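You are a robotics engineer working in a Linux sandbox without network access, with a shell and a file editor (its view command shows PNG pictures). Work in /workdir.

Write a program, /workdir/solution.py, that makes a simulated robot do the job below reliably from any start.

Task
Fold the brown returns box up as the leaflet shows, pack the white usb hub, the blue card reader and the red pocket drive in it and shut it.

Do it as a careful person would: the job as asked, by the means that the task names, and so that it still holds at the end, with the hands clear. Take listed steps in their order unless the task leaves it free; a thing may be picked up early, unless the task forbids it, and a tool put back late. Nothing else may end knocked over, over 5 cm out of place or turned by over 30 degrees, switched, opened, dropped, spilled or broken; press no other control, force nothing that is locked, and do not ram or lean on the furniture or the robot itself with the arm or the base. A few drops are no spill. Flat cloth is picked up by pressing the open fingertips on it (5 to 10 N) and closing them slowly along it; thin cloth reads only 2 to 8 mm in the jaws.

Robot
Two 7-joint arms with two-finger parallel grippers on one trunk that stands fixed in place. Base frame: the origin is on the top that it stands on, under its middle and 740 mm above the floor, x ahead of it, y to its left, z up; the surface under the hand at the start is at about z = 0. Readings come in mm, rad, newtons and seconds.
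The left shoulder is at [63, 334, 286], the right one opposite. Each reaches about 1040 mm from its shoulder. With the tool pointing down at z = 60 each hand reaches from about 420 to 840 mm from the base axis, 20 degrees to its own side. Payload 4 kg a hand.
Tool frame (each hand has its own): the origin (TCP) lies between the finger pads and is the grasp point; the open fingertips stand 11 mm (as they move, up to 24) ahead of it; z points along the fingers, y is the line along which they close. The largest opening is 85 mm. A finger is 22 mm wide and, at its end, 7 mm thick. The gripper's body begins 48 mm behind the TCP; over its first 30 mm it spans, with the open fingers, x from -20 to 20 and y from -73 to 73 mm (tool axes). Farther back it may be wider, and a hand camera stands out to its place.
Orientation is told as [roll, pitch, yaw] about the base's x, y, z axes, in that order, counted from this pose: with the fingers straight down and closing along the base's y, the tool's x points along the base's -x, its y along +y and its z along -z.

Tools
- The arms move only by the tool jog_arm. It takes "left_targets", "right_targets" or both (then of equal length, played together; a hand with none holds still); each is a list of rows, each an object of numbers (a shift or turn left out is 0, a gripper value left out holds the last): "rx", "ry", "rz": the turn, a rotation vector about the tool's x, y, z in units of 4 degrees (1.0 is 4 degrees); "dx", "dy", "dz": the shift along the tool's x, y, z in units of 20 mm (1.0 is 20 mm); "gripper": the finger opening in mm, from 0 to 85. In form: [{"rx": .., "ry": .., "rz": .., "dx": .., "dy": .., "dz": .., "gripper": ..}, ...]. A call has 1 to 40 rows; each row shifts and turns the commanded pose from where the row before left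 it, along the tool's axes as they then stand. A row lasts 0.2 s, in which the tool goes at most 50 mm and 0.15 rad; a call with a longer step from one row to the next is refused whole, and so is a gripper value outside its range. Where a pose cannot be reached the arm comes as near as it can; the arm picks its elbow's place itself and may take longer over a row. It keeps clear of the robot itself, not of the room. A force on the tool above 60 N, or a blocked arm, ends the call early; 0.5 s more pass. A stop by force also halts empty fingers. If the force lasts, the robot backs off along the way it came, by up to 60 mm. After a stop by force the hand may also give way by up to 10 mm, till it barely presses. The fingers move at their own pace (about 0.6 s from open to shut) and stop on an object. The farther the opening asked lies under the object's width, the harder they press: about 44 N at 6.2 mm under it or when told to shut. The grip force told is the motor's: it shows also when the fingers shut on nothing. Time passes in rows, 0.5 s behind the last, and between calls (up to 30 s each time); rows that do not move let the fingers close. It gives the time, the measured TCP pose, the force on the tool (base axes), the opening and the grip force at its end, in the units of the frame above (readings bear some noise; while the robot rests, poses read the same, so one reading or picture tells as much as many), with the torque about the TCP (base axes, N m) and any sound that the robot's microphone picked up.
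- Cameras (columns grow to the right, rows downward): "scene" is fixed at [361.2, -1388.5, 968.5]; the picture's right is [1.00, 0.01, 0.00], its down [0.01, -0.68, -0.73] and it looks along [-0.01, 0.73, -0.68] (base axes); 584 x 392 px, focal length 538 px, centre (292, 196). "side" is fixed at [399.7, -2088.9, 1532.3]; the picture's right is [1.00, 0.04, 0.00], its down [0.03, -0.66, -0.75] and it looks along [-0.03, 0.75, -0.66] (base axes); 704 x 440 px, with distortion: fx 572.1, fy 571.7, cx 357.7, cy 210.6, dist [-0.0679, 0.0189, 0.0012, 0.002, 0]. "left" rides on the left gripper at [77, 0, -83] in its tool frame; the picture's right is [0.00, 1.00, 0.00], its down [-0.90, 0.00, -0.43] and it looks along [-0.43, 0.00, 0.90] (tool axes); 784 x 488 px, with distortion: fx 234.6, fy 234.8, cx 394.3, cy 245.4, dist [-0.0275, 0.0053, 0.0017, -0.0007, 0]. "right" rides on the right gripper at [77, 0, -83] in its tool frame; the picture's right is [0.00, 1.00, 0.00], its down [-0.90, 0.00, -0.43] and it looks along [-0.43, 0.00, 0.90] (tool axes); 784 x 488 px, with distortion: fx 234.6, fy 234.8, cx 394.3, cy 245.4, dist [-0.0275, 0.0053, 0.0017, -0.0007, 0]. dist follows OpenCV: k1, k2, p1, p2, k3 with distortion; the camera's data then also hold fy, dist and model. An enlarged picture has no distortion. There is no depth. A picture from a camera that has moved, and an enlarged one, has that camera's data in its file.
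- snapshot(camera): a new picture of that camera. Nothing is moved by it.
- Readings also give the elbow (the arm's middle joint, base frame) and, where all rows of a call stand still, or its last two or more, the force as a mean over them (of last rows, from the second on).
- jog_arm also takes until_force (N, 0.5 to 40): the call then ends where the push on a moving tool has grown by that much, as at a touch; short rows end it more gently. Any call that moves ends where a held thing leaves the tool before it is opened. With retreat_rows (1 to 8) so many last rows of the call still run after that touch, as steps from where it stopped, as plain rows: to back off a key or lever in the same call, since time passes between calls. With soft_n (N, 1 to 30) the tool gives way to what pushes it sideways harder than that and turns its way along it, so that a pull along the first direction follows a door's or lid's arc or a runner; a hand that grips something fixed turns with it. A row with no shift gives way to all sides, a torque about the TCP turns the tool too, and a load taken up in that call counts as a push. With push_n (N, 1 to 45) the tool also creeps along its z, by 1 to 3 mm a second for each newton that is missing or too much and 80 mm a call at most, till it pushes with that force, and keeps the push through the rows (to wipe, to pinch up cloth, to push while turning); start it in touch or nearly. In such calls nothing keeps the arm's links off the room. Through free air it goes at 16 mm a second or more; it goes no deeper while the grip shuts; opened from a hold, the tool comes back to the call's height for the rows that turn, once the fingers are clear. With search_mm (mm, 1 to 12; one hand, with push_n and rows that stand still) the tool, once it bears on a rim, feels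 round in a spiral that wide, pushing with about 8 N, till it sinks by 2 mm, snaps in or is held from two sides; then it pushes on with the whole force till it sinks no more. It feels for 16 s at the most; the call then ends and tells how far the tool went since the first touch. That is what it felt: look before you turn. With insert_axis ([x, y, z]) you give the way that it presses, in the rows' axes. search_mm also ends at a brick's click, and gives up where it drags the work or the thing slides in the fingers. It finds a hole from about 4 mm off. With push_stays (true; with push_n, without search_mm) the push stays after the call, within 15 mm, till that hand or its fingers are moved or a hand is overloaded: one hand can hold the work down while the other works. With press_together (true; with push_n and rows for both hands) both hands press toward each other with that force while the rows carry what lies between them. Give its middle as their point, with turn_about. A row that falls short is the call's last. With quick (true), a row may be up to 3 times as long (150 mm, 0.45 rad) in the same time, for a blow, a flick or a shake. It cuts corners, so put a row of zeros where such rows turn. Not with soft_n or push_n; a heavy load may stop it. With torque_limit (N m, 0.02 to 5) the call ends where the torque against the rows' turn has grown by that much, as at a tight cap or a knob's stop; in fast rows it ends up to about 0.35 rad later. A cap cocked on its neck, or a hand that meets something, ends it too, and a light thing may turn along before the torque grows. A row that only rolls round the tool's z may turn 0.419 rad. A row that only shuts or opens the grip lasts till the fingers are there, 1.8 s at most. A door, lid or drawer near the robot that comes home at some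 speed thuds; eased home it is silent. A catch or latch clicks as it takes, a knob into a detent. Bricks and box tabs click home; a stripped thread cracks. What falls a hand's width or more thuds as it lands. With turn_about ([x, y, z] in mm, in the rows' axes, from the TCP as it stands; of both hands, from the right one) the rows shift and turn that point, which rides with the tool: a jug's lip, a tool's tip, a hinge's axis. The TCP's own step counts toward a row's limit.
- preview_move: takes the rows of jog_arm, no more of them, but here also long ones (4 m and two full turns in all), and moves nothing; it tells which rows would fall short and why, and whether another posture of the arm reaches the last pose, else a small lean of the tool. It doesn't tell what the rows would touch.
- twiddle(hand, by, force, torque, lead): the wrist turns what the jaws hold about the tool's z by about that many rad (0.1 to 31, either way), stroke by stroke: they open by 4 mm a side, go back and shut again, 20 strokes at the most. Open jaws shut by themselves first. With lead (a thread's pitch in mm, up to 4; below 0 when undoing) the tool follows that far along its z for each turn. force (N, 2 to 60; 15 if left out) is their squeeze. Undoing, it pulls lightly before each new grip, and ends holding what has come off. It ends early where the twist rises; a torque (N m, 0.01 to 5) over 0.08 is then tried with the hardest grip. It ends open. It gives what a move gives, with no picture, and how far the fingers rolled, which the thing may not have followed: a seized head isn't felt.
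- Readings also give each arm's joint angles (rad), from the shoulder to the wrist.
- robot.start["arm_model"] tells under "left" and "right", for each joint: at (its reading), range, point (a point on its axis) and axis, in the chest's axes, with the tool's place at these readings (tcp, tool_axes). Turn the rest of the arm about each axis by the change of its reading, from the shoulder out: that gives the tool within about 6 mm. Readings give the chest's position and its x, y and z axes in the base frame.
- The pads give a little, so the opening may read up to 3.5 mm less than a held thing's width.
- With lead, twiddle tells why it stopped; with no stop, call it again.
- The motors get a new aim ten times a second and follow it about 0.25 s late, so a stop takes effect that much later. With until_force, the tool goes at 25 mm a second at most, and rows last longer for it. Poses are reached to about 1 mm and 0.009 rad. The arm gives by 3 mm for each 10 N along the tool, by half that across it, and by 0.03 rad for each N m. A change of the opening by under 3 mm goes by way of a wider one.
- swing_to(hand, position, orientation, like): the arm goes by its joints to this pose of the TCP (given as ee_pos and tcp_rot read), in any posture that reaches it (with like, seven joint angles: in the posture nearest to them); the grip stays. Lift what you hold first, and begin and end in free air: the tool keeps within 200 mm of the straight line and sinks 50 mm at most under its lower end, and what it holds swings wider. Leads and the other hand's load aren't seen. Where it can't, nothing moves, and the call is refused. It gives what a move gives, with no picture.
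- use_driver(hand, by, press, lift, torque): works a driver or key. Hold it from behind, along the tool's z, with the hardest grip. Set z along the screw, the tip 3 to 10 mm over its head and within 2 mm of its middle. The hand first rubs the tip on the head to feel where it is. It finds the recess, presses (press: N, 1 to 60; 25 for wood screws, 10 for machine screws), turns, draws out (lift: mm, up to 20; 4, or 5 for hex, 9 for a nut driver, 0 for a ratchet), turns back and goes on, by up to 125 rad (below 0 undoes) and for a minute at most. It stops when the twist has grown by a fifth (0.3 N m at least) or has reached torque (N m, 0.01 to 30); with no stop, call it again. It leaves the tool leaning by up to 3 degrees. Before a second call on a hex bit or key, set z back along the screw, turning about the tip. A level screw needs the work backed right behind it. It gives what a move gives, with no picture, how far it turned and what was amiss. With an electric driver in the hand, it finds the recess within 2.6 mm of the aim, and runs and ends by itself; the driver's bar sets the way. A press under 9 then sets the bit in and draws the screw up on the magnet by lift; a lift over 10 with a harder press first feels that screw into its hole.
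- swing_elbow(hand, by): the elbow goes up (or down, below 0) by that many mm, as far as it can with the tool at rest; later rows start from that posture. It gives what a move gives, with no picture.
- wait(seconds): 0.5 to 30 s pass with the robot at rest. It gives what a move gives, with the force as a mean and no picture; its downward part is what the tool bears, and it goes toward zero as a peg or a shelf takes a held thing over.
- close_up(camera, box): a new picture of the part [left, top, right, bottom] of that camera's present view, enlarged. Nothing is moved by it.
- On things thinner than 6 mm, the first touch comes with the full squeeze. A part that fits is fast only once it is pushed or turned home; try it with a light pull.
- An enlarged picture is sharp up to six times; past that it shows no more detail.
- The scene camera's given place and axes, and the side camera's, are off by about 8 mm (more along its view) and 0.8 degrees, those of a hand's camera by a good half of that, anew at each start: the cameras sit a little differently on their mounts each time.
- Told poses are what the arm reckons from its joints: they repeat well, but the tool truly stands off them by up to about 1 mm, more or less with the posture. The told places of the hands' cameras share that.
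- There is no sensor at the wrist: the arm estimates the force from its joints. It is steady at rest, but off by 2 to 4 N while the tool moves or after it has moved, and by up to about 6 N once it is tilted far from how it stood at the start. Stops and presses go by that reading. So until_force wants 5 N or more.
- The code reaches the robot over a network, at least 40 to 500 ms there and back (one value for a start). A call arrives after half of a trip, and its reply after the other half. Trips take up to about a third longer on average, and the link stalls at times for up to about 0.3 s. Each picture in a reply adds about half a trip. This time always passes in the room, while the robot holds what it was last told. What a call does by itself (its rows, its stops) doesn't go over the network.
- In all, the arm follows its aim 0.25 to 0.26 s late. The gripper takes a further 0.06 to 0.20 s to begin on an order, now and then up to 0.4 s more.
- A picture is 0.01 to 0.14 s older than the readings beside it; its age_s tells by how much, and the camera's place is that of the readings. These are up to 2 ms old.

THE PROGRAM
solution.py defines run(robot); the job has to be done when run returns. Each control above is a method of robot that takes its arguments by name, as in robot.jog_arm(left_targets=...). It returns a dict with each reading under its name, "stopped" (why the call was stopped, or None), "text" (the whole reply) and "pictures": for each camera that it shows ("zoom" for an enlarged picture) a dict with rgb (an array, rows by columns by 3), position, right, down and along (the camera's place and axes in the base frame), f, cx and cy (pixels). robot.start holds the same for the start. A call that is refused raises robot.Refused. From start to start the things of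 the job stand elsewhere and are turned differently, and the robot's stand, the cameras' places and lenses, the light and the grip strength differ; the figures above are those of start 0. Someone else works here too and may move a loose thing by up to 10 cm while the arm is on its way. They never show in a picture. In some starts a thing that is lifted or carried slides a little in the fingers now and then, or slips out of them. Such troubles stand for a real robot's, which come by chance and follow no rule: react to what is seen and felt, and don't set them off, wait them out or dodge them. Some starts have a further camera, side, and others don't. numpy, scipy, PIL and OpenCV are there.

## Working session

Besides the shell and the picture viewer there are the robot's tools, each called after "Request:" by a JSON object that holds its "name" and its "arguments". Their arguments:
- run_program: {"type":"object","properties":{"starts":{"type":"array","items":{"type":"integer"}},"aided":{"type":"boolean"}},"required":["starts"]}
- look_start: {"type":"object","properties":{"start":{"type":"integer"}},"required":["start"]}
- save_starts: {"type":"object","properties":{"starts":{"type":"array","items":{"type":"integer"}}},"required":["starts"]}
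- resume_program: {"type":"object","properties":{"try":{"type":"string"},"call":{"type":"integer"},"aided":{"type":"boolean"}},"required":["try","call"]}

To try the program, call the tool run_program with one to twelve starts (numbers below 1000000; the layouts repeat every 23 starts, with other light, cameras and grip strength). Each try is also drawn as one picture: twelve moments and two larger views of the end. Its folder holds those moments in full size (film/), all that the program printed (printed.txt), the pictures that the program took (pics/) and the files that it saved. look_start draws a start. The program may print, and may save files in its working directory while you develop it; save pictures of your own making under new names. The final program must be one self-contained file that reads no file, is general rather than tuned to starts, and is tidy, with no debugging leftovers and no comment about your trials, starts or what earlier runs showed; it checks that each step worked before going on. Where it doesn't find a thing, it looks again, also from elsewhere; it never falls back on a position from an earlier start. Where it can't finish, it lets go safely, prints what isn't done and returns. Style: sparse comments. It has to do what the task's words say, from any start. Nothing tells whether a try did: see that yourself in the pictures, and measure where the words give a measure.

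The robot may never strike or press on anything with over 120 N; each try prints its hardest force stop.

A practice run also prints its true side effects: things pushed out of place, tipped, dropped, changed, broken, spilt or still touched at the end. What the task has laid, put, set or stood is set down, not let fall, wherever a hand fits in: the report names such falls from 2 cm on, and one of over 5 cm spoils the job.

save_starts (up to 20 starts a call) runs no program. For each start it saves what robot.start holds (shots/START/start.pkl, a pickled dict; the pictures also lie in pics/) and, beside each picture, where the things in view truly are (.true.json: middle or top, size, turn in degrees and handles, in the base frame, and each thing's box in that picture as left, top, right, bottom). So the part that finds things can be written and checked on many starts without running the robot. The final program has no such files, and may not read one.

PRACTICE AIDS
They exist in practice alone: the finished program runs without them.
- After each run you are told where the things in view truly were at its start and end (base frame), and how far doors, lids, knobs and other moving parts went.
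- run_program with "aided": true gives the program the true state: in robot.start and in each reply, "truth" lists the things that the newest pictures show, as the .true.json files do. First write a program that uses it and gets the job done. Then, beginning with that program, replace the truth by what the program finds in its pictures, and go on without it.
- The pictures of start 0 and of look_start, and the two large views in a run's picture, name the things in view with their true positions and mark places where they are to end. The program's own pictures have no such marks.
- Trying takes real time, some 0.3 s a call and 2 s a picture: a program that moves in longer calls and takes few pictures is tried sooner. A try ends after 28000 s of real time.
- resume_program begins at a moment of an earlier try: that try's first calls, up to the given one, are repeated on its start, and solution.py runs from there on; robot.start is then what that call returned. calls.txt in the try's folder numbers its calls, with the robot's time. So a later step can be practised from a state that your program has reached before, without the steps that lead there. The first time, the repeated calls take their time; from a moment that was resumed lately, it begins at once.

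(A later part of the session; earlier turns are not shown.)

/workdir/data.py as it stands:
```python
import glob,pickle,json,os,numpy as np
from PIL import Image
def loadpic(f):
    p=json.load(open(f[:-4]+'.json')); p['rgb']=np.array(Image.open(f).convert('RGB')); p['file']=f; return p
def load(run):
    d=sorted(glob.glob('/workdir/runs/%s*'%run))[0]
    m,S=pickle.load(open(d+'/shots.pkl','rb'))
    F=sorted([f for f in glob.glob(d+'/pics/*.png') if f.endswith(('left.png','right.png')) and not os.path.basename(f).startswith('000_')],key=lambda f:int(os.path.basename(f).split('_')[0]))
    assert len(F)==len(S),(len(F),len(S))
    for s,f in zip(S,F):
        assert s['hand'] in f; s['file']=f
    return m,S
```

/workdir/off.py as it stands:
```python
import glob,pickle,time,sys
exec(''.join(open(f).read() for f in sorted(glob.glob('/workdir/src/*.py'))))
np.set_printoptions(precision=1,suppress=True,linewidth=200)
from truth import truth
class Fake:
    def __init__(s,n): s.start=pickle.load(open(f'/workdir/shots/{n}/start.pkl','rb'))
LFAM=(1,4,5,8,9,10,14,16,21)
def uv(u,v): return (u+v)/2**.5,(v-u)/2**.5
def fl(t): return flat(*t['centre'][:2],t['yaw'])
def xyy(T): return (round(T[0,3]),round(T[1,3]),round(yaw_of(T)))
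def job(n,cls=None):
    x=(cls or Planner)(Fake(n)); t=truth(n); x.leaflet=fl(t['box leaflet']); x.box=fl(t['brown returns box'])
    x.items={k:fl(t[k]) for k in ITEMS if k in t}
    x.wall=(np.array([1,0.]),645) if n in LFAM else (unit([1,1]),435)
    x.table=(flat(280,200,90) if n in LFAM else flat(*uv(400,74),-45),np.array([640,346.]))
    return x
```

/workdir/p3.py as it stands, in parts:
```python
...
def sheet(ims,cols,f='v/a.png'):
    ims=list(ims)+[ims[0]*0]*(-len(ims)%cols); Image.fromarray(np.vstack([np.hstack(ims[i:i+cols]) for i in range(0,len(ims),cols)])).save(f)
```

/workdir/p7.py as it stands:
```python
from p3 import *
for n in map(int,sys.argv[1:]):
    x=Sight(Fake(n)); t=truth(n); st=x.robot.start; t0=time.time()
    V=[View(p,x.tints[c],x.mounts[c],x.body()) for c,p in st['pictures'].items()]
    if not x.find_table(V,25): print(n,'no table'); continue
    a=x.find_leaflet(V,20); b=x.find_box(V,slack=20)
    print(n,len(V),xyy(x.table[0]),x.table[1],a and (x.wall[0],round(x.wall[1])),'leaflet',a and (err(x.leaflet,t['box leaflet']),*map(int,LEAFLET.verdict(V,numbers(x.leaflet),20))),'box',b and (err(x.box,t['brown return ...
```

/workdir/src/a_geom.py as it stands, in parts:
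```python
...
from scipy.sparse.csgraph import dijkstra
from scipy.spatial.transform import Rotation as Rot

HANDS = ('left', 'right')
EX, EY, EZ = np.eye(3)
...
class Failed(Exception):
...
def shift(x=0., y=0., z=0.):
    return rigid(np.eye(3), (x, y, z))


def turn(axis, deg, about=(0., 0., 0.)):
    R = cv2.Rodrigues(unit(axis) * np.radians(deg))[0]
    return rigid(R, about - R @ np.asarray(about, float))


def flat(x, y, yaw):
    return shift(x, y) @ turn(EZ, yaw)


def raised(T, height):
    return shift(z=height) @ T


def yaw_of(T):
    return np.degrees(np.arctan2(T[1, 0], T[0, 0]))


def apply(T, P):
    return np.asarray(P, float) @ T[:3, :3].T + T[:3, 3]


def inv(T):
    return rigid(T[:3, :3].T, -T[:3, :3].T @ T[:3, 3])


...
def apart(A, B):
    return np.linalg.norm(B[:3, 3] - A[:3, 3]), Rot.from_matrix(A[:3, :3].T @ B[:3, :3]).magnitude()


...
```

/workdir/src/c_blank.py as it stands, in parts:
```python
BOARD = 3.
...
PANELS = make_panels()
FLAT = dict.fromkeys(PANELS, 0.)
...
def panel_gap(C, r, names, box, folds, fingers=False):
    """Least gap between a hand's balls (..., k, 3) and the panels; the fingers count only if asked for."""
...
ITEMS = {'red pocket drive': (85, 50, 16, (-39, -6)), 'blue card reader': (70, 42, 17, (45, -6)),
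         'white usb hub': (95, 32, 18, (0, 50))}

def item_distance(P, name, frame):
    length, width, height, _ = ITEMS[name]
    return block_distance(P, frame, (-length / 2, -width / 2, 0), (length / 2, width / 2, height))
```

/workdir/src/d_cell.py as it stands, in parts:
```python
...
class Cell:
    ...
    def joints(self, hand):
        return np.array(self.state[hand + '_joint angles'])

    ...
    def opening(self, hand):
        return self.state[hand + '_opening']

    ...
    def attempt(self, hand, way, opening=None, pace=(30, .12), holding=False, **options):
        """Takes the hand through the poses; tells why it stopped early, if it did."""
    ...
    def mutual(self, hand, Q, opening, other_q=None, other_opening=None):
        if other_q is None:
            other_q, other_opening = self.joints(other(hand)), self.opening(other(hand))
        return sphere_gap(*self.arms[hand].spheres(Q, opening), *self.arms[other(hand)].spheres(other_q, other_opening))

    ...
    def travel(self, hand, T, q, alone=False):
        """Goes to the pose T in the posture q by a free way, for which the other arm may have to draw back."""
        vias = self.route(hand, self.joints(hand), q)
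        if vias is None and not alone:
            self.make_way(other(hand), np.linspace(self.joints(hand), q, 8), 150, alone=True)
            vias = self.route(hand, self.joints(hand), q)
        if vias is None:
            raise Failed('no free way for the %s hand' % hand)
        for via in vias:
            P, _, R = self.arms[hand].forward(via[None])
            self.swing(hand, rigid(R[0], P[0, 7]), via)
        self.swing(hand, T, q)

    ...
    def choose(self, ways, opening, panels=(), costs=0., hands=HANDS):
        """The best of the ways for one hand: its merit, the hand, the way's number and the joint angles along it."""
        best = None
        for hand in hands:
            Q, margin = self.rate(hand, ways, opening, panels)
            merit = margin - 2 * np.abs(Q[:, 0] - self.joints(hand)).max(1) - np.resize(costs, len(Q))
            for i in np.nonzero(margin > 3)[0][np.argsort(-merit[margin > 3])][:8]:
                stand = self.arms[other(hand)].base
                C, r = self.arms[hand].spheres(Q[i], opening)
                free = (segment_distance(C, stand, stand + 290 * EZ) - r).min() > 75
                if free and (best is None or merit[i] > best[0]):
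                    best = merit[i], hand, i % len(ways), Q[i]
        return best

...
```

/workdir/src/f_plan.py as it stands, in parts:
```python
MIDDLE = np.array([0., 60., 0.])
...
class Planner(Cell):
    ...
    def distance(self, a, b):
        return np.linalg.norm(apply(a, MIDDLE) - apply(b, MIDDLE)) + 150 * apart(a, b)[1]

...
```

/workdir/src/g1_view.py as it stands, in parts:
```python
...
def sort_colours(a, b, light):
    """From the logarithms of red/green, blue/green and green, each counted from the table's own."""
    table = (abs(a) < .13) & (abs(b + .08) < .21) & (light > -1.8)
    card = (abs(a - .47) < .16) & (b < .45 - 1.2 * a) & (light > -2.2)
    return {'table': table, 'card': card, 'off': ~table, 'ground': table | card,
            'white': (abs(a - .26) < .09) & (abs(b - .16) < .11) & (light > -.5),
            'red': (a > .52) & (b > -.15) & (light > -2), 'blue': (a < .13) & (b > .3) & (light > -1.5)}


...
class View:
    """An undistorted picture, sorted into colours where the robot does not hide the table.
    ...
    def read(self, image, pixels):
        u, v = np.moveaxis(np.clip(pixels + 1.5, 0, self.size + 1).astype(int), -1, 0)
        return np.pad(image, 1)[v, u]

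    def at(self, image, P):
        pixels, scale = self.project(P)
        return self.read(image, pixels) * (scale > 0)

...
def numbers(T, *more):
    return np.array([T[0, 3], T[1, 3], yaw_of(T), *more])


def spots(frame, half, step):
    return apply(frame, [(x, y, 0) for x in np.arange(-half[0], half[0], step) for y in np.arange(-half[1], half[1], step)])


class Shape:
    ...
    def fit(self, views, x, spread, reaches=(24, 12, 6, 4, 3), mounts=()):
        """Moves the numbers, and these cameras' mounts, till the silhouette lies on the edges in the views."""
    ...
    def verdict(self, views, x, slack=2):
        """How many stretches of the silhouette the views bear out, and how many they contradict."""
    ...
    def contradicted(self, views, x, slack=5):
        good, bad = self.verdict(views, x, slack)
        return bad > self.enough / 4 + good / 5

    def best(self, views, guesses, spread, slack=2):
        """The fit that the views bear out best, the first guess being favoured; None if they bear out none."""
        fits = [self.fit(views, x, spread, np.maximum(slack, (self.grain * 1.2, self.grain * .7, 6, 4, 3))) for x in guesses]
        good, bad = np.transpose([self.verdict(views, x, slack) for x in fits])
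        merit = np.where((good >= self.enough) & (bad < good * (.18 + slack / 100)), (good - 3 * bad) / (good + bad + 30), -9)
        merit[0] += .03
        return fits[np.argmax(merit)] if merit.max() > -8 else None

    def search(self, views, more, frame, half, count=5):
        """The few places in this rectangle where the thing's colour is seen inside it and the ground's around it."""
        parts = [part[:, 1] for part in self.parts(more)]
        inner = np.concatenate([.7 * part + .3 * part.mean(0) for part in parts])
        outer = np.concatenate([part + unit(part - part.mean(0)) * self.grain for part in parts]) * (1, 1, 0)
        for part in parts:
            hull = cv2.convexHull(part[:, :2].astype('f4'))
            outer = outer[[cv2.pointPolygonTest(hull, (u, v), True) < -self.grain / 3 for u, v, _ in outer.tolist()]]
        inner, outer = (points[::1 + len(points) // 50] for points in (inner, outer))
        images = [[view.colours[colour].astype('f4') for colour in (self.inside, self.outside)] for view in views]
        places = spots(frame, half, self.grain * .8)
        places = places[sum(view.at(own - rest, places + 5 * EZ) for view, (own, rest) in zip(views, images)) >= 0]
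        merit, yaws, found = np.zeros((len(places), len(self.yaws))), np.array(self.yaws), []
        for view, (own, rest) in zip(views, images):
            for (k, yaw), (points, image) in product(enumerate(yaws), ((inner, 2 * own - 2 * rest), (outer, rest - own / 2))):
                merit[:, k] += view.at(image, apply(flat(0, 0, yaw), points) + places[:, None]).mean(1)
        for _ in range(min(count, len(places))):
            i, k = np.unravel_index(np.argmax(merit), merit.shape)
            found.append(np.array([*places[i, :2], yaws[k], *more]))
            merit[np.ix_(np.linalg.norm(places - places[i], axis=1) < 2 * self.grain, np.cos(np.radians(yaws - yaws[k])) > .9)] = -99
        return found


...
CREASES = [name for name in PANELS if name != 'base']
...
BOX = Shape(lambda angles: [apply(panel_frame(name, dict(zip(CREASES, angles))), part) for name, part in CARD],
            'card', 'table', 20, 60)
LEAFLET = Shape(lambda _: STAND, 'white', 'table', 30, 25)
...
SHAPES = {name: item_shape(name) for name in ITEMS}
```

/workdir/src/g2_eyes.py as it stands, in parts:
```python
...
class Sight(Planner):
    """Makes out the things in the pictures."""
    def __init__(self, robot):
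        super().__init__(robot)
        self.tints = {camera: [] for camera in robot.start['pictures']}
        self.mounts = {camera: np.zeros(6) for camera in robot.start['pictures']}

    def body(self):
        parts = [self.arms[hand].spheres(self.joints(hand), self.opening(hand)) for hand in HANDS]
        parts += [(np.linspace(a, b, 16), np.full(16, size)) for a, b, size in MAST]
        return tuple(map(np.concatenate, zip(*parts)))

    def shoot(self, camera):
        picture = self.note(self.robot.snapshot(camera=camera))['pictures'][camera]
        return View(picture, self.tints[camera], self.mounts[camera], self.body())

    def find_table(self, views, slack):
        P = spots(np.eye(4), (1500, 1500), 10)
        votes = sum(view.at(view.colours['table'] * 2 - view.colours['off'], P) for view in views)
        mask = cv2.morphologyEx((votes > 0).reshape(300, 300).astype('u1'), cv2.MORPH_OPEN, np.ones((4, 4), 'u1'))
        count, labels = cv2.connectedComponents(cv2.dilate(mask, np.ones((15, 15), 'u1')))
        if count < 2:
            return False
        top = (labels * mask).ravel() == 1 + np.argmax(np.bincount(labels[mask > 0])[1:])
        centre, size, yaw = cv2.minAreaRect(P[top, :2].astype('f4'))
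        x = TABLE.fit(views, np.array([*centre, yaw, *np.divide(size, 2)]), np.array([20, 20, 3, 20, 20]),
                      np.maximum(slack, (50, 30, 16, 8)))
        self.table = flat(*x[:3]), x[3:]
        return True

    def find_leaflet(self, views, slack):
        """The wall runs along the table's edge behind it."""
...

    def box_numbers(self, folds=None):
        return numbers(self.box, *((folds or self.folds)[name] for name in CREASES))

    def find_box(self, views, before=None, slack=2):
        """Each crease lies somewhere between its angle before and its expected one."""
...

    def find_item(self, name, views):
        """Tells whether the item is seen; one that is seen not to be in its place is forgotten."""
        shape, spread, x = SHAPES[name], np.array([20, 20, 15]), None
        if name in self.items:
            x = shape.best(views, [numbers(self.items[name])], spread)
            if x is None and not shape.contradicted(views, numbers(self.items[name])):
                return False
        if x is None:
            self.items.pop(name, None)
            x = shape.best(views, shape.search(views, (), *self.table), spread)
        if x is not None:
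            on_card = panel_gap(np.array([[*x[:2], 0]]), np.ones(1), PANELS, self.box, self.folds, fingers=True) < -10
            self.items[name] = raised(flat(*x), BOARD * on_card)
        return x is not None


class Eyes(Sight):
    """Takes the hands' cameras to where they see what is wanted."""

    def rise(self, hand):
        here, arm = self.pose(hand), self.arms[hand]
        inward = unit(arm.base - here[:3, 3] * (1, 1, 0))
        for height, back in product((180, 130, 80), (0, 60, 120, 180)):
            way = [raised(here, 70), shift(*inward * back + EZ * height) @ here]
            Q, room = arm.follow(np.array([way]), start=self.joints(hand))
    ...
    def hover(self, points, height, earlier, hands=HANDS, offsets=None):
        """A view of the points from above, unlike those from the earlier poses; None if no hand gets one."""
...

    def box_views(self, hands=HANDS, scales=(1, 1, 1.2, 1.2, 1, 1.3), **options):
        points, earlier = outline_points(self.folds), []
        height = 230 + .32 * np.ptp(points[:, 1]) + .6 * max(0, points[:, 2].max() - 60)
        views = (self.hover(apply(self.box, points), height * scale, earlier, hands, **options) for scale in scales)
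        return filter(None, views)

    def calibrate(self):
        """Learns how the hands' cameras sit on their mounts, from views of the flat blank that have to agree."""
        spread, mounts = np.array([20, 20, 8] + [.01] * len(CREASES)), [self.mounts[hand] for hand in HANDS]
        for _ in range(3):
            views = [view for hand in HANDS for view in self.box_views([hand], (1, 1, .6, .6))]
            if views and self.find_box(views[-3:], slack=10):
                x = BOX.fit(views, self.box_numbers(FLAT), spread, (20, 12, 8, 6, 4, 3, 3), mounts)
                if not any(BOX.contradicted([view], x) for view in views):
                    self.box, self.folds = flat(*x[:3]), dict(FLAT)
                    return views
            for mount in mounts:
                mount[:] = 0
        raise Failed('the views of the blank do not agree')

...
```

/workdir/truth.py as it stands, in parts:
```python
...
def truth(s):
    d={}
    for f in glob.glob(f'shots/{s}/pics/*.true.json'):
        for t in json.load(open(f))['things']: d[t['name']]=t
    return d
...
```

```bash
cd /workdir && cat > p8.py <<'E'
from p3 import *
def paint(v):
    im=np.zeros((*v.size[::-1],3),'u1'); im[v.colours['off']]=60
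    for k,c in dict(table=(0,140,0),card=(200,130,40),white=(255,255,255),red=(255,0,0),blue=(0,80,255)).items(): im[v.colours[k]]=c
    return im
if __name__=='__main__':
  ims=[]
  for n in map(int,sys.argv[1:]):
    x=Sight(Fake(n)); st=x.robot.start
    for c,p in st['pictures'].items():
        v=View(p,x.tints[c],x.mounts[c],x.body()); print(n,c,np.round(x.tints[c],2).tolist(),end='; ')
        ims.append(np.vstack([cv2.resize(i,(240,150),interpolation=cv2.INTER_AREA) for i in (p['rgb'],paint(v))]))
    print()
  sheet(ims,8)
E
python3 p8.py 12 18 101 107 108 116 117 14
```

```text
12 scene [[-0.25, -0.17000000178813934, 4.679999828338623]]; 12 right [[-0.20999999344348907, -0.17000000178813934, 4.690000057220459]]; 12 left [[-0.17000000178813934, -0.18000000715255737, 4.809999942779541]]; 12 side [[-0.1899999976158142, -0.15000000596046448, 4.75]]; 
18 scene [[-0.30000001192092896, -0.14000000059604645, 4.570000171661377]]; 18 right [[-0.27000001072883606, -0.10999999940395355, 4.539999961853027]]; 18 left [[-0.25, -0.05999999865889549, 4.820000171661377]]; 18 side [[-0.27000001072883606, -0.11999999731779099, 4.519999980926514]]; 
101 scene [[-0.2199999988079071, -0.20000000298023224, 4.800000190734863]]; 101 right [[-0.2199999988079071, -0.20000000298023224, 4.480000019073486]]; 101 left [[-0.23999999463558197, -0.1599999964237213, 4.519999980926514]]; 101 side [[-0.27000001072883606, -0.1899999976158142, 4.480000019073486]]; 
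107 scene [[-0.25999999046325684, -0.1899999976158142, 4.690000057220459]]; 107 right [[-0.27000001072883606, -0.1599999964237213, 4.730000019073486]]; 107 left [[-0.25, -0.14000000059604645, 4.670000076293945]]; 107 side [[-0.2800000011920929, -0.18000000715255737, 4.730000019073486]]; 
108 scene [[-0.27000001072883606, -0.1599999964237213, 4.75]]; 108 right [[-0.25999999046325684, -0.15000000596046448, 4.869999885559082]]; 108 left [[-0.27000001072883606, -0.18000000715255737, 4.519999980926514]]; 108 side [[-0.27000001072883606, -0.18000000715255737, 4.78000020980835]]; 
116 scene [[-0.3100000023841858, -0.1599999964237213, 4.449999809265137]]; 116 right [[-0.33000001311302185, -0.12999999523162842, 4.489999771118164]]; 116 left [[-0.30000001192092896, -0.12999999523162842, 4.559999942779541]]; 116 side [[-0.30000001192092896, -0.1599999964237213, 4.5]]; 
117 scene [[-0.2199999988079071, -0.17000000178813934, 4.639999866485596]]; 117 right [[-0.25, -0.17000000178813934, 4.820000171661377]]; 117 left [[-0.2199999988079071, -0.15000000596046448, 4.449999809265137]]; 117 side [[-0.25999999046325684, -0.15000000596046448, 4.710000038146973]]; 
14 scene [[-0.28999999165534973, -0.10999999940395355, 4.599999904632568]]; 14 right [[-0.3100000023841858, -0.07000000029802322, 4.550000190734863]]; 14 left [[-0.3100000023841858, -0.10000000149011612, 4.550000190734863]]; 14 side [[-0.30000001192092896, -0.12999999523162842, 4.570000171661377]]; 
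```

View /workdir/v/a.png

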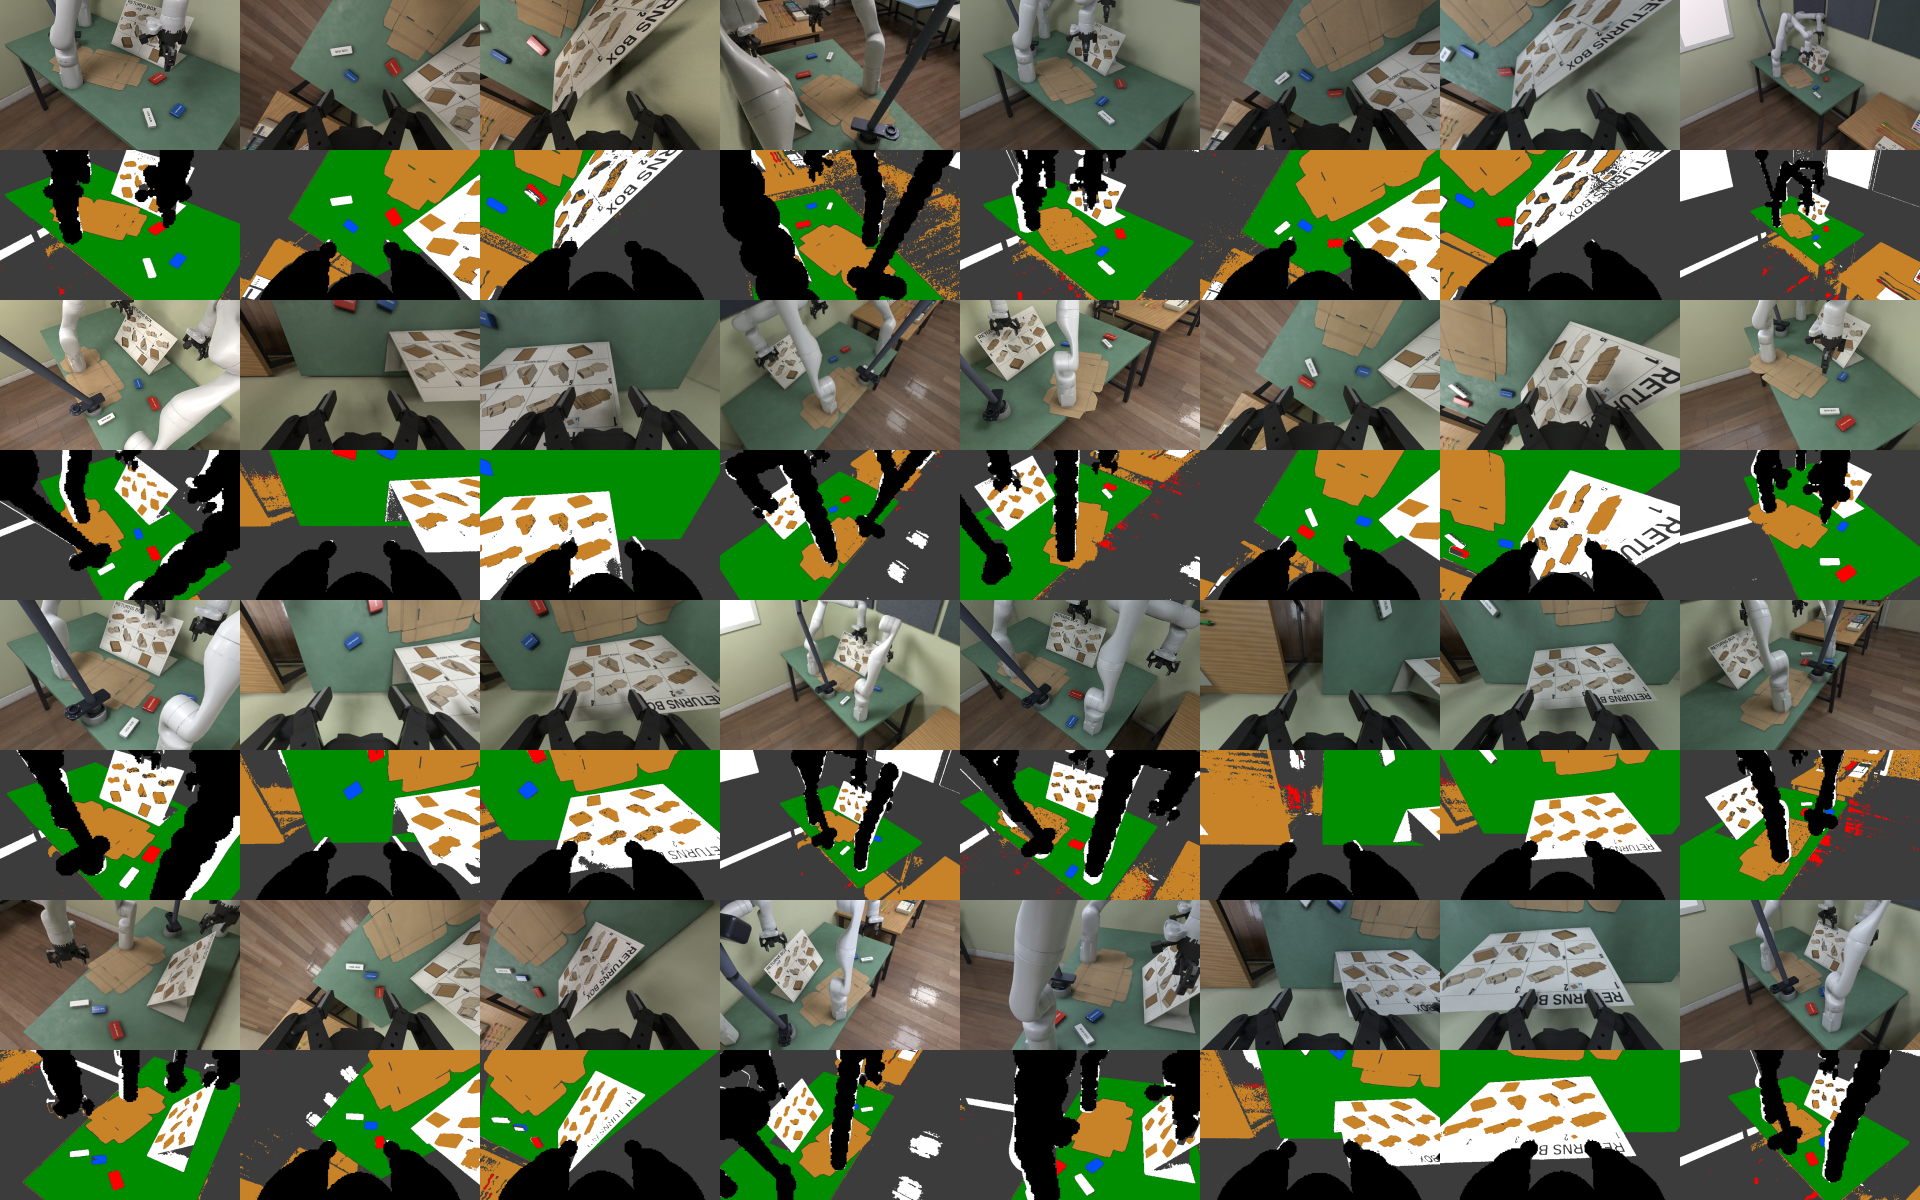

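```bash
cd /workdir && python3 - <<'E'
def sub(f,*pairs):
    s=open(f).read()
    for a,b in pairs:
        assert a in s,(f,a); s=s.replace(a,b)
    open(f,'w').write(s)
sub('src/a_geom.py',("from scipy.spatial.transform","from scipy.spatial import cKDTree\nfrom scipy.spatial.transform"))
sub('src/g1_view.py',
("""            'red': (a > .52) & (b > -.15) & (light > -2), 'blue': (a < .13) & (b > .3) & (light > -1.5)}""",
"""            'red': (a > .52) & (b > -.15) & (light > -2) | (a > .34) & (b > 0) & (light > .1),
            'blue': (a < .13) & (b > .3) & (light > -1.5) | (a < .22) & (b > .26) & (light > 0)}"""),
("(bad < good * (.18 + slack / 100))","(bad < good * (.18 + (slack / 25) ** 2))"))
s=open('src/g2_eyes.py').read()
s=s.replace("np.ones((15, 15), 'u1')","np.ones((35, 35), 'u1')")
s=s[:s.index("    def find_item")]+'''    def find_item(self, name, views):
        """An item that is seen not to be in its place, and nowhere else, is forgotten."""
        shape, spread, x = SHAPES[name], np.array([20, 20, 15]), None
        if name in self.items:
            x = shape.best(views, [numbers(self.items[name])], spread)
            if x is None and not shape.contradicted(views, numbers(self.items[name])):
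                return
        if x is None:
            self.items.pop(name, None)
            x = shape.best(views, shape.search(views, (), *self.table), spread)
        if x is not None:
            on_card = panel_gap(np.array([[*x[:2], 0]]), np.ones(1), PANELS, self.box, self.folds, fingers=True) < -10
            self.items[name] = raised(flat(*x), BOARD * on_card)

    def packed(self, name):
        if name not in self.items or self.folds['back'] < 20:
            return False
        return bool((np.abs(apply(inv(self.box) @ self.items[name], footprint(name))[:, :2] - (0, 4)) < (88, 72)).all())


'''+s[s.index("class Eyes"):s.index("    def calibrate")]+'''    def calibrate(self, scales):
        """Learns how the hands' cameras sit on their mounts, from views of the flat blank that have to agree."""
        spread, mounts = np.array([20, 20, 8] + [.01] * len(CREASES)), [self.mounts[hand] for hand in HANDS]
        for _ in range(3):
            views = [view for hand in HANDS for view in self.box_views([hand], scales)]
            x = BOX.best(views, BOX.search(views, np.zeros(len(CREASES)), *self.table), spread, 12)
            if x is not None:
                x = BOX.fit(views, x, spread, (20, 12, 8, 6, 4, 3, 3), mounts)
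                self.box = flat(*x[:3])
                if not any(BOX.contradicted([view], x) for view in views):
                    return views
        raise Failed('the views of the blank do not agree')

    def survey(self):
        for hand in HANDS:
            self.rise(hand)
        views = [self.shoot(camera) for camera in self.mounts]
        for spin in (40, -80, 0):
            if self.find_table(views, 25) and self.find_leaflet(views, 25) and self.find_box(views, slack=25):
                break
            if not spin:
                raise Failed('the table, the leaflet or the blank is not to be seen')
            for hand in HANDS:
                self.attempt(hand, [self.aim[hand] @ turn(EZ, spin)])
                views.append(self.shoot(hand))
        self.folds = dict(FLAT)
        views = [view for view in views if any(view.mount is self.mounts[hand] for hand in HANDS)] + self.calibrate((1, 1, 1))
        self.find_table(views, 0)
        self.find_leaflet(views, 6)
        for name in ITEMS:
            self.find_item(name, views)
        self.hunt()

    def hunt(self, first=None):
        """Looks all over the table for the items whose place is not known."""
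        (frame, half), earlier = self.table, []
        along = np.eye(3)[np.argmax(half)] * half.max()
        centres = [frame @ shift(*k * along) for k in (.6, -.6, 0, .8, -.8)]
        for centre in 2 * [self.box if first is None else first, self.box, *centres]:
            lost = [name for name in ITEMS if name not in self.items]
            if not lost:
                return
            view = self.hover(spots(centre, (200, 200), 80), 380, earlier)
            for name in lost if view else ():
                self.find_item(name, [view])
        if len(self.items) < len(ITEMS):
            raise Failed('the %s is not to be seen' % ' or the '.join(set(ITEMS) - set(self.items)))

    def overlook(self):
        """Looks at the box, whose expected folds may or may not have been made, and at what lies around it."""
        before, self.folds, self.expected = self.folds, {**self.folds, **self.expected}, {}
        aslant = [self.box[:3, :3] @ apply(turn(EZ, bearing), 280 * EX) for bearing in range(-20, 201, 20)]
        for view in self.box_views(offsets=aslant if self.folds['lid'] > 60 else None):
            if self.find_box([view], before):
                break
        else:
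            raise Failed('the box is not to be made out')
        if LEAFLET.contradicted([view], numbers(self.leaflet), 10):
            self.find_leaflet([view], 6)
        for name in ITEMS:
            if not self.packed(name):
                self.find_item(name, [view])
        self.hunt()

    def glance(self, hand):
        """The box's place as this hand sees it from where it is."""
        views = [self.shoot(hand)]
        if BOX.contradicted(views, self.box_numbers()):
            raise Failed('the box is not where it was')
        return flat(*BOX.fit(views, self.box_numbers(), np.array([2, 2, .6] + [.01] * len(CREASES)), (6, 4, 3))[:3])

    def spot(self, name, hand):
        """Looks for an item with the hand that is over it; tells whether it is still where it was."""
        before = self.items[name]
        self.find_item(name, [self.shoot(hand)])
        if name not in self.items:
            self.hunt(before)
            return False
        turned = (yaw_of(inv(before) @ self.items[name]) + 90) % 180 - 90
        self.items[name] = shift(*self.items[name][:3, 3] - before[:3, 3]) @ before @ turn(EZ, turned)
        return self.distance(before @ shift(*-MIDDLE), self.items[name] @ shift(*-MIDDLE)) < 40
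'''
s=s.replace("        self.mounts = {camera: np.zeros(6) for camera in robot.start['pictures']}\n","        self.mounts = {camera: np.zeros(6) for camera in robot.start['pictures']}\n        self.expected = {}\n")
s=s.replace("""    def box_numbers(self, folds=None):
        return numbers(self.box, *((folds or self.folds)[name] for name in CREASES))""","""    def box_numbers(self):
        return numbers(self.box, *(self.folds[name] for name in CREASES))""")
s=s.replace("scales=(1, 1, 1.2, 1.2, 1, 1.3), **options):","scales=(1, 1, 1.2, 1.2, 1, 1.3), offsets=None):").replace("earlier, hands, **options)","earlier, hands, offsets)")
s=s.replace("        return self.distance(before @ shift(*-MIDDLE), self.items[name] @ shift(*-MIDDLE)) < 40\n","        return apart(before, self.items[name])[0] < 15 and abs(turned) < 15\n")
open('src/g2_eyes.py','w').write(s)
sub('src/g1_view.py',("        good, bad = np.transpose([self.verdict(views, x, slack) for x in fits])\n","        if not fits:\n            return None\n        good, bad = np.transpose([self.verdict(views, x, slack) for x in fits])\n"),
("places[sum(view.at(own - rest, places + 5 * EZ) for view, (own, rest) in zip(views, images)) >= 0]","places[sum((view.at(own - rest, places + 5 * EZ) for view, (own, rest) in zip(views, images)), places[:, 2]) >= 0]"))
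s=open('src/c_blank.py').read()
s=s[:s.index("def item_distance")]+'''def footprint(name):
    length, width, *_ = ITEMS[name]
    return np.array([(x * length, y * width, 0) for x in (-.5, -.25, 0, .25, .5) for y in (-.5, 0, .5)])
'''
open('src/c_blank.py','w').write(s)
sub('src/d_cell.py',
("""        if vias is None:
            raise Failed('no free way""","""        if vias is None or self.mutual(hand, q, self.opening(hand)) < 5:
            raise Failed('no free way"""),
("""            merit = margin - 2 * np.abs(Q[:, 0] - self.joints(hand)).max(1) - np.resize(costs, len(Q))
""","""            merit = margin - 2 * np.abs(Q[:, 0] - self.joints(hand)).max(1) - np.resize(costs, len(Q))
            merit -= np.clip(30 - self.mutual(hand, Q[:, 0], opening), 0, 60) / 5
"""))
E
python3 - <<'E'
import sys; sys.path.insert(0,'/workdir')
from off import *
for n in range(23):
    t=truth(n); I={k:fl(t[k]) for k in ITEMS if k in t}; out=[]
    for k,T in I.items():
        L,W,*_=ITEMS[k]; g=99
        for j,U in I.items():
            if j!=k:
                P=apply(inv(T)@U,[(x*ITEMS[j][0],y*ITEMS[j][1],0) for x in np.linspace(-.5,.5,21) for y in np.linspace(-.5,.5,11)])
                g=min(g,np.min(np.abs(P[np.abs(P[:,0])<16,1])-W/2,initial=99))
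        out.append(round(g))
    print(n,out,end='; ')
E
export OMP_NUM_THREADS=1; sed -i 's/find_leaflet(V,20); b=x.find_box(V,slack=20)/find_leaflet(V,25); b=x.find_box(V,slack=25)/' p7.py; python3 p7.py 12 18 101 107 108 116 117 14 4| sed 's/array//g; s/[][()]//g; s/  */ /g'
```

```text
0 [99, 99, 99]; 1 [99, 99, 69]; 2 [99, 99, 99]; 3 [99, 99, 99]; 4 [99, 99, 99]; 5 [99, 83, 83]; 6 [80, 91, 73]; 7 [99, 99, 99]; 8 [99, 99, 99]; 9 [99, 99, 99]; 10 [99, 99, 99]; 11 [99, 62, 99]; 12 [99, 99, 74]; 13 [99, 99, 99]; 14 [64, 99, 99]; 15 [26, 99, 99]; 16 [99, 99, 99]; 17 [99, 99, 61]; 18 [99, 99, 99]; 19 [99, 99, 99]; 20 [98, 71, 57]; 21 [99, 99, 99]; 22 [72, 85, 99]; 12 4 278, -100, 44 375.6 680.7 0.7, 0.7, 514 leaflet 3.2, -1.9, 1.4, 79, 68 box -123. , 49.8, -177.9, 245, 113 3s
18 4 319, -250, 47 355.5 642.7 0.7, 0.7, 403 leaflet -0.4, 1. , 0. , 164, 71 box -0.8, 1.1, -0.6, 399, 113 3s
101 4 284, 206, 1 349.7 643. 1., 0., 647 leaflet -4.8, 5.1, 0.3, 174, 27 box -5. , 143. , -179.7, 146, 49 4s
107 4 378, -258, 45 346.7 687.4 0.7, 0.7, 440 leaflet 3.2, -1.7, -1.2, 146, 88 box -0.2, 1.3, -0.9, 295, 70 4s
108 4 283, 176, 0 349.8 639.7 1., 0., 643 leaflet -0.6, -2.5, -0.3, 154, 6 box 0.4, -5.8, 0.3, 226, 32 4s
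116 4 263, 180, 91 635.7 367.1 1., 0., 644 leaflet 1. , 1.1, -0.3, 142, 52 box -9.4, -8.1, -1.8, 225, 107 4s
117 4 345, -218, 45 347.9 657.5 0.7, 0.7, 449 leaflet 4.1, -2.5, -0.1, 293, 41 box 5.5, -1.8, -0.9, 379, 51 4s
14 4 282, 211, 0 357.2 662.4 1., 0., 649 leaflet 1.4, -3.3, -0.3, 231, 12 box 0.9, -0.4, 0.2, 324, 18 3s
4 4 290, 215, 0 349.4 657.6 1., -0., 648 leaflet 0.9, -2.2, 0.3, 141, 22 box 1.5, -2.3, -0.5, 218, 16 3s
```

```bash
cd /workdir && ls -la && wc -l src/* dev.py m && cat m
```

```text
total 344
drwxr-xr-x 10 agent agent   4096 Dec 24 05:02 .
drwxr-xr-x 22 root  root    4096 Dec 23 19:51 ..
drwxr-xr-x  2 agent agent   4096 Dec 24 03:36 __pycache__
drwxr-xr-x  3 agent agent   4096 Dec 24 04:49 bak
-rw-r--r--  1 agent agent    619 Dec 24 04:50 data.py
-rw-r--r--  1 agent agent   4263 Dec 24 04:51 dev.py
-rw-r--r--  1 agent agent   1162 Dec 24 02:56 e1.py
-rw-r--r--  1 agent agent   1150 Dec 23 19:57 geo.py
-rw-r--r--  1 agent agent   1567 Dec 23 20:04 kin.py
-rw-r--r--  1 agent agent 105542 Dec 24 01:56 lay.png
-rwxr-xr-x  1 agent agent    894 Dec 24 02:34 m
-rwxr-xr-x  1 agent agent    136 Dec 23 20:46 mk.sh
-rw-r--r--  1 agent agent    810 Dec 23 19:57 mont.py
-rw-r--r--  1 agent agent    835 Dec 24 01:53 off.py
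-rw-r--r--  1 agent agent  25571 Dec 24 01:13 ops.py
-rw-r--r--  1 agent agent   1688 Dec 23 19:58 ortho.py
-rw-r--r--  1 agent agent   1734 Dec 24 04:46 p1.py
-rw-r--r--  1 agent agent   1783 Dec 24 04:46 p2.py
-rw-r--r--  1 agent agent   1476 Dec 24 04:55 p3.py
-rw-r--r--  1 agent agent   1371 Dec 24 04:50 p4.py
-rw-r--r--  1 agent agent   1346 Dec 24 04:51 p5.py
-rw-r--r--  1 agent agent   1244 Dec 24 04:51 p6.py
-rw-r--r--  1 agent agent    623 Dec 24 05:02 p7.py
-rw-r--r--  1 agent agent    634 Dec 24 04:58 p8.py
drwxr-xr-x  2 agent agent   4096 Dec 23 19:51 pics
drwxr-xr-x 63 agent agent   4096 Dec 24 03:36 runs
drwxr-xr-x 45 agent agent   4096 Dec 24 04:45 shots
-rw-r--r--  1 agent agent  72229 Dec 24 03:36 solution.py
drwxr-xr-x  2 agent agent   4096 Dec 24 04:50 src
drwxr-xr-x  3 agent agent   4096 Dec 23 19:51 start0
-rw-r--r--  1 agent agent    655 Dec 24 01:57 t.py
-rw-r--r--  1 agent agent   1375 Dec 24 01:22 t2.py
-rw-r--r--  1 agent agent    578 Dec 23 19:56 truth.py
drwxr-xr-x  2 agent agent   4096 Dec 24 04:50 v
-rw-r--r--  1 agent agent   4109 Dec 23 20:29 xlib.py
  101 src/a_geom.py
  108 src/b_arm.py
   82 src/c_blank.py
  245 src/d_cell.py
  385 src/e_folds.py
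  141 src/f_plan.py
  219 src/g1_view.py
  216 src/g2_eyes.py
  253 src/h_job.py
   67 dev.py
   15 m
 1832 total
#!/usr/bin/env python3
"""m [truth|eyes|final] [peek] [try call]: builds solution.py"""
import sys,glob,re,base64,py_compile,os
os.chdir('/workdir'); a=sys.argv[1:]
src=''.join(open(f).read() for f in sorted(glob.glob('src/*.py')))
if a[0]=='final':
    src=re.sub(r'^ *(job|self)\.trace\(.*\n','',src,flags=re.M)
else:
    res=None; t=[x for x in a if re.match(r'\d+(_start\d+)?$',x)]
    if t:
        d=glob.glob('runs/%03d_*'%int(t[0].split('_')[0]))[0]; print(d); res=base64.b64encode(open(glob.glob(d+'/**/state_%s.pkl'%t[1],recursive=True)[0],'rb').read()).decode()
    src+=open('dev.py').read()+'\nPEEK=%r\nSTOP=None\nRESUME=%r\n'%('peek' in a,res)
    src+='class X(Dev,%sJob): pass\ndef run(robot): dev_run(robot,X)\n'%('Truth,' if a[0]=='truth' else '')
    if 'exp' in a: src+=open('e1.py').read()
open('solution.py','w').write(src); py_compile.compile('solution.py',doraise=True)
```

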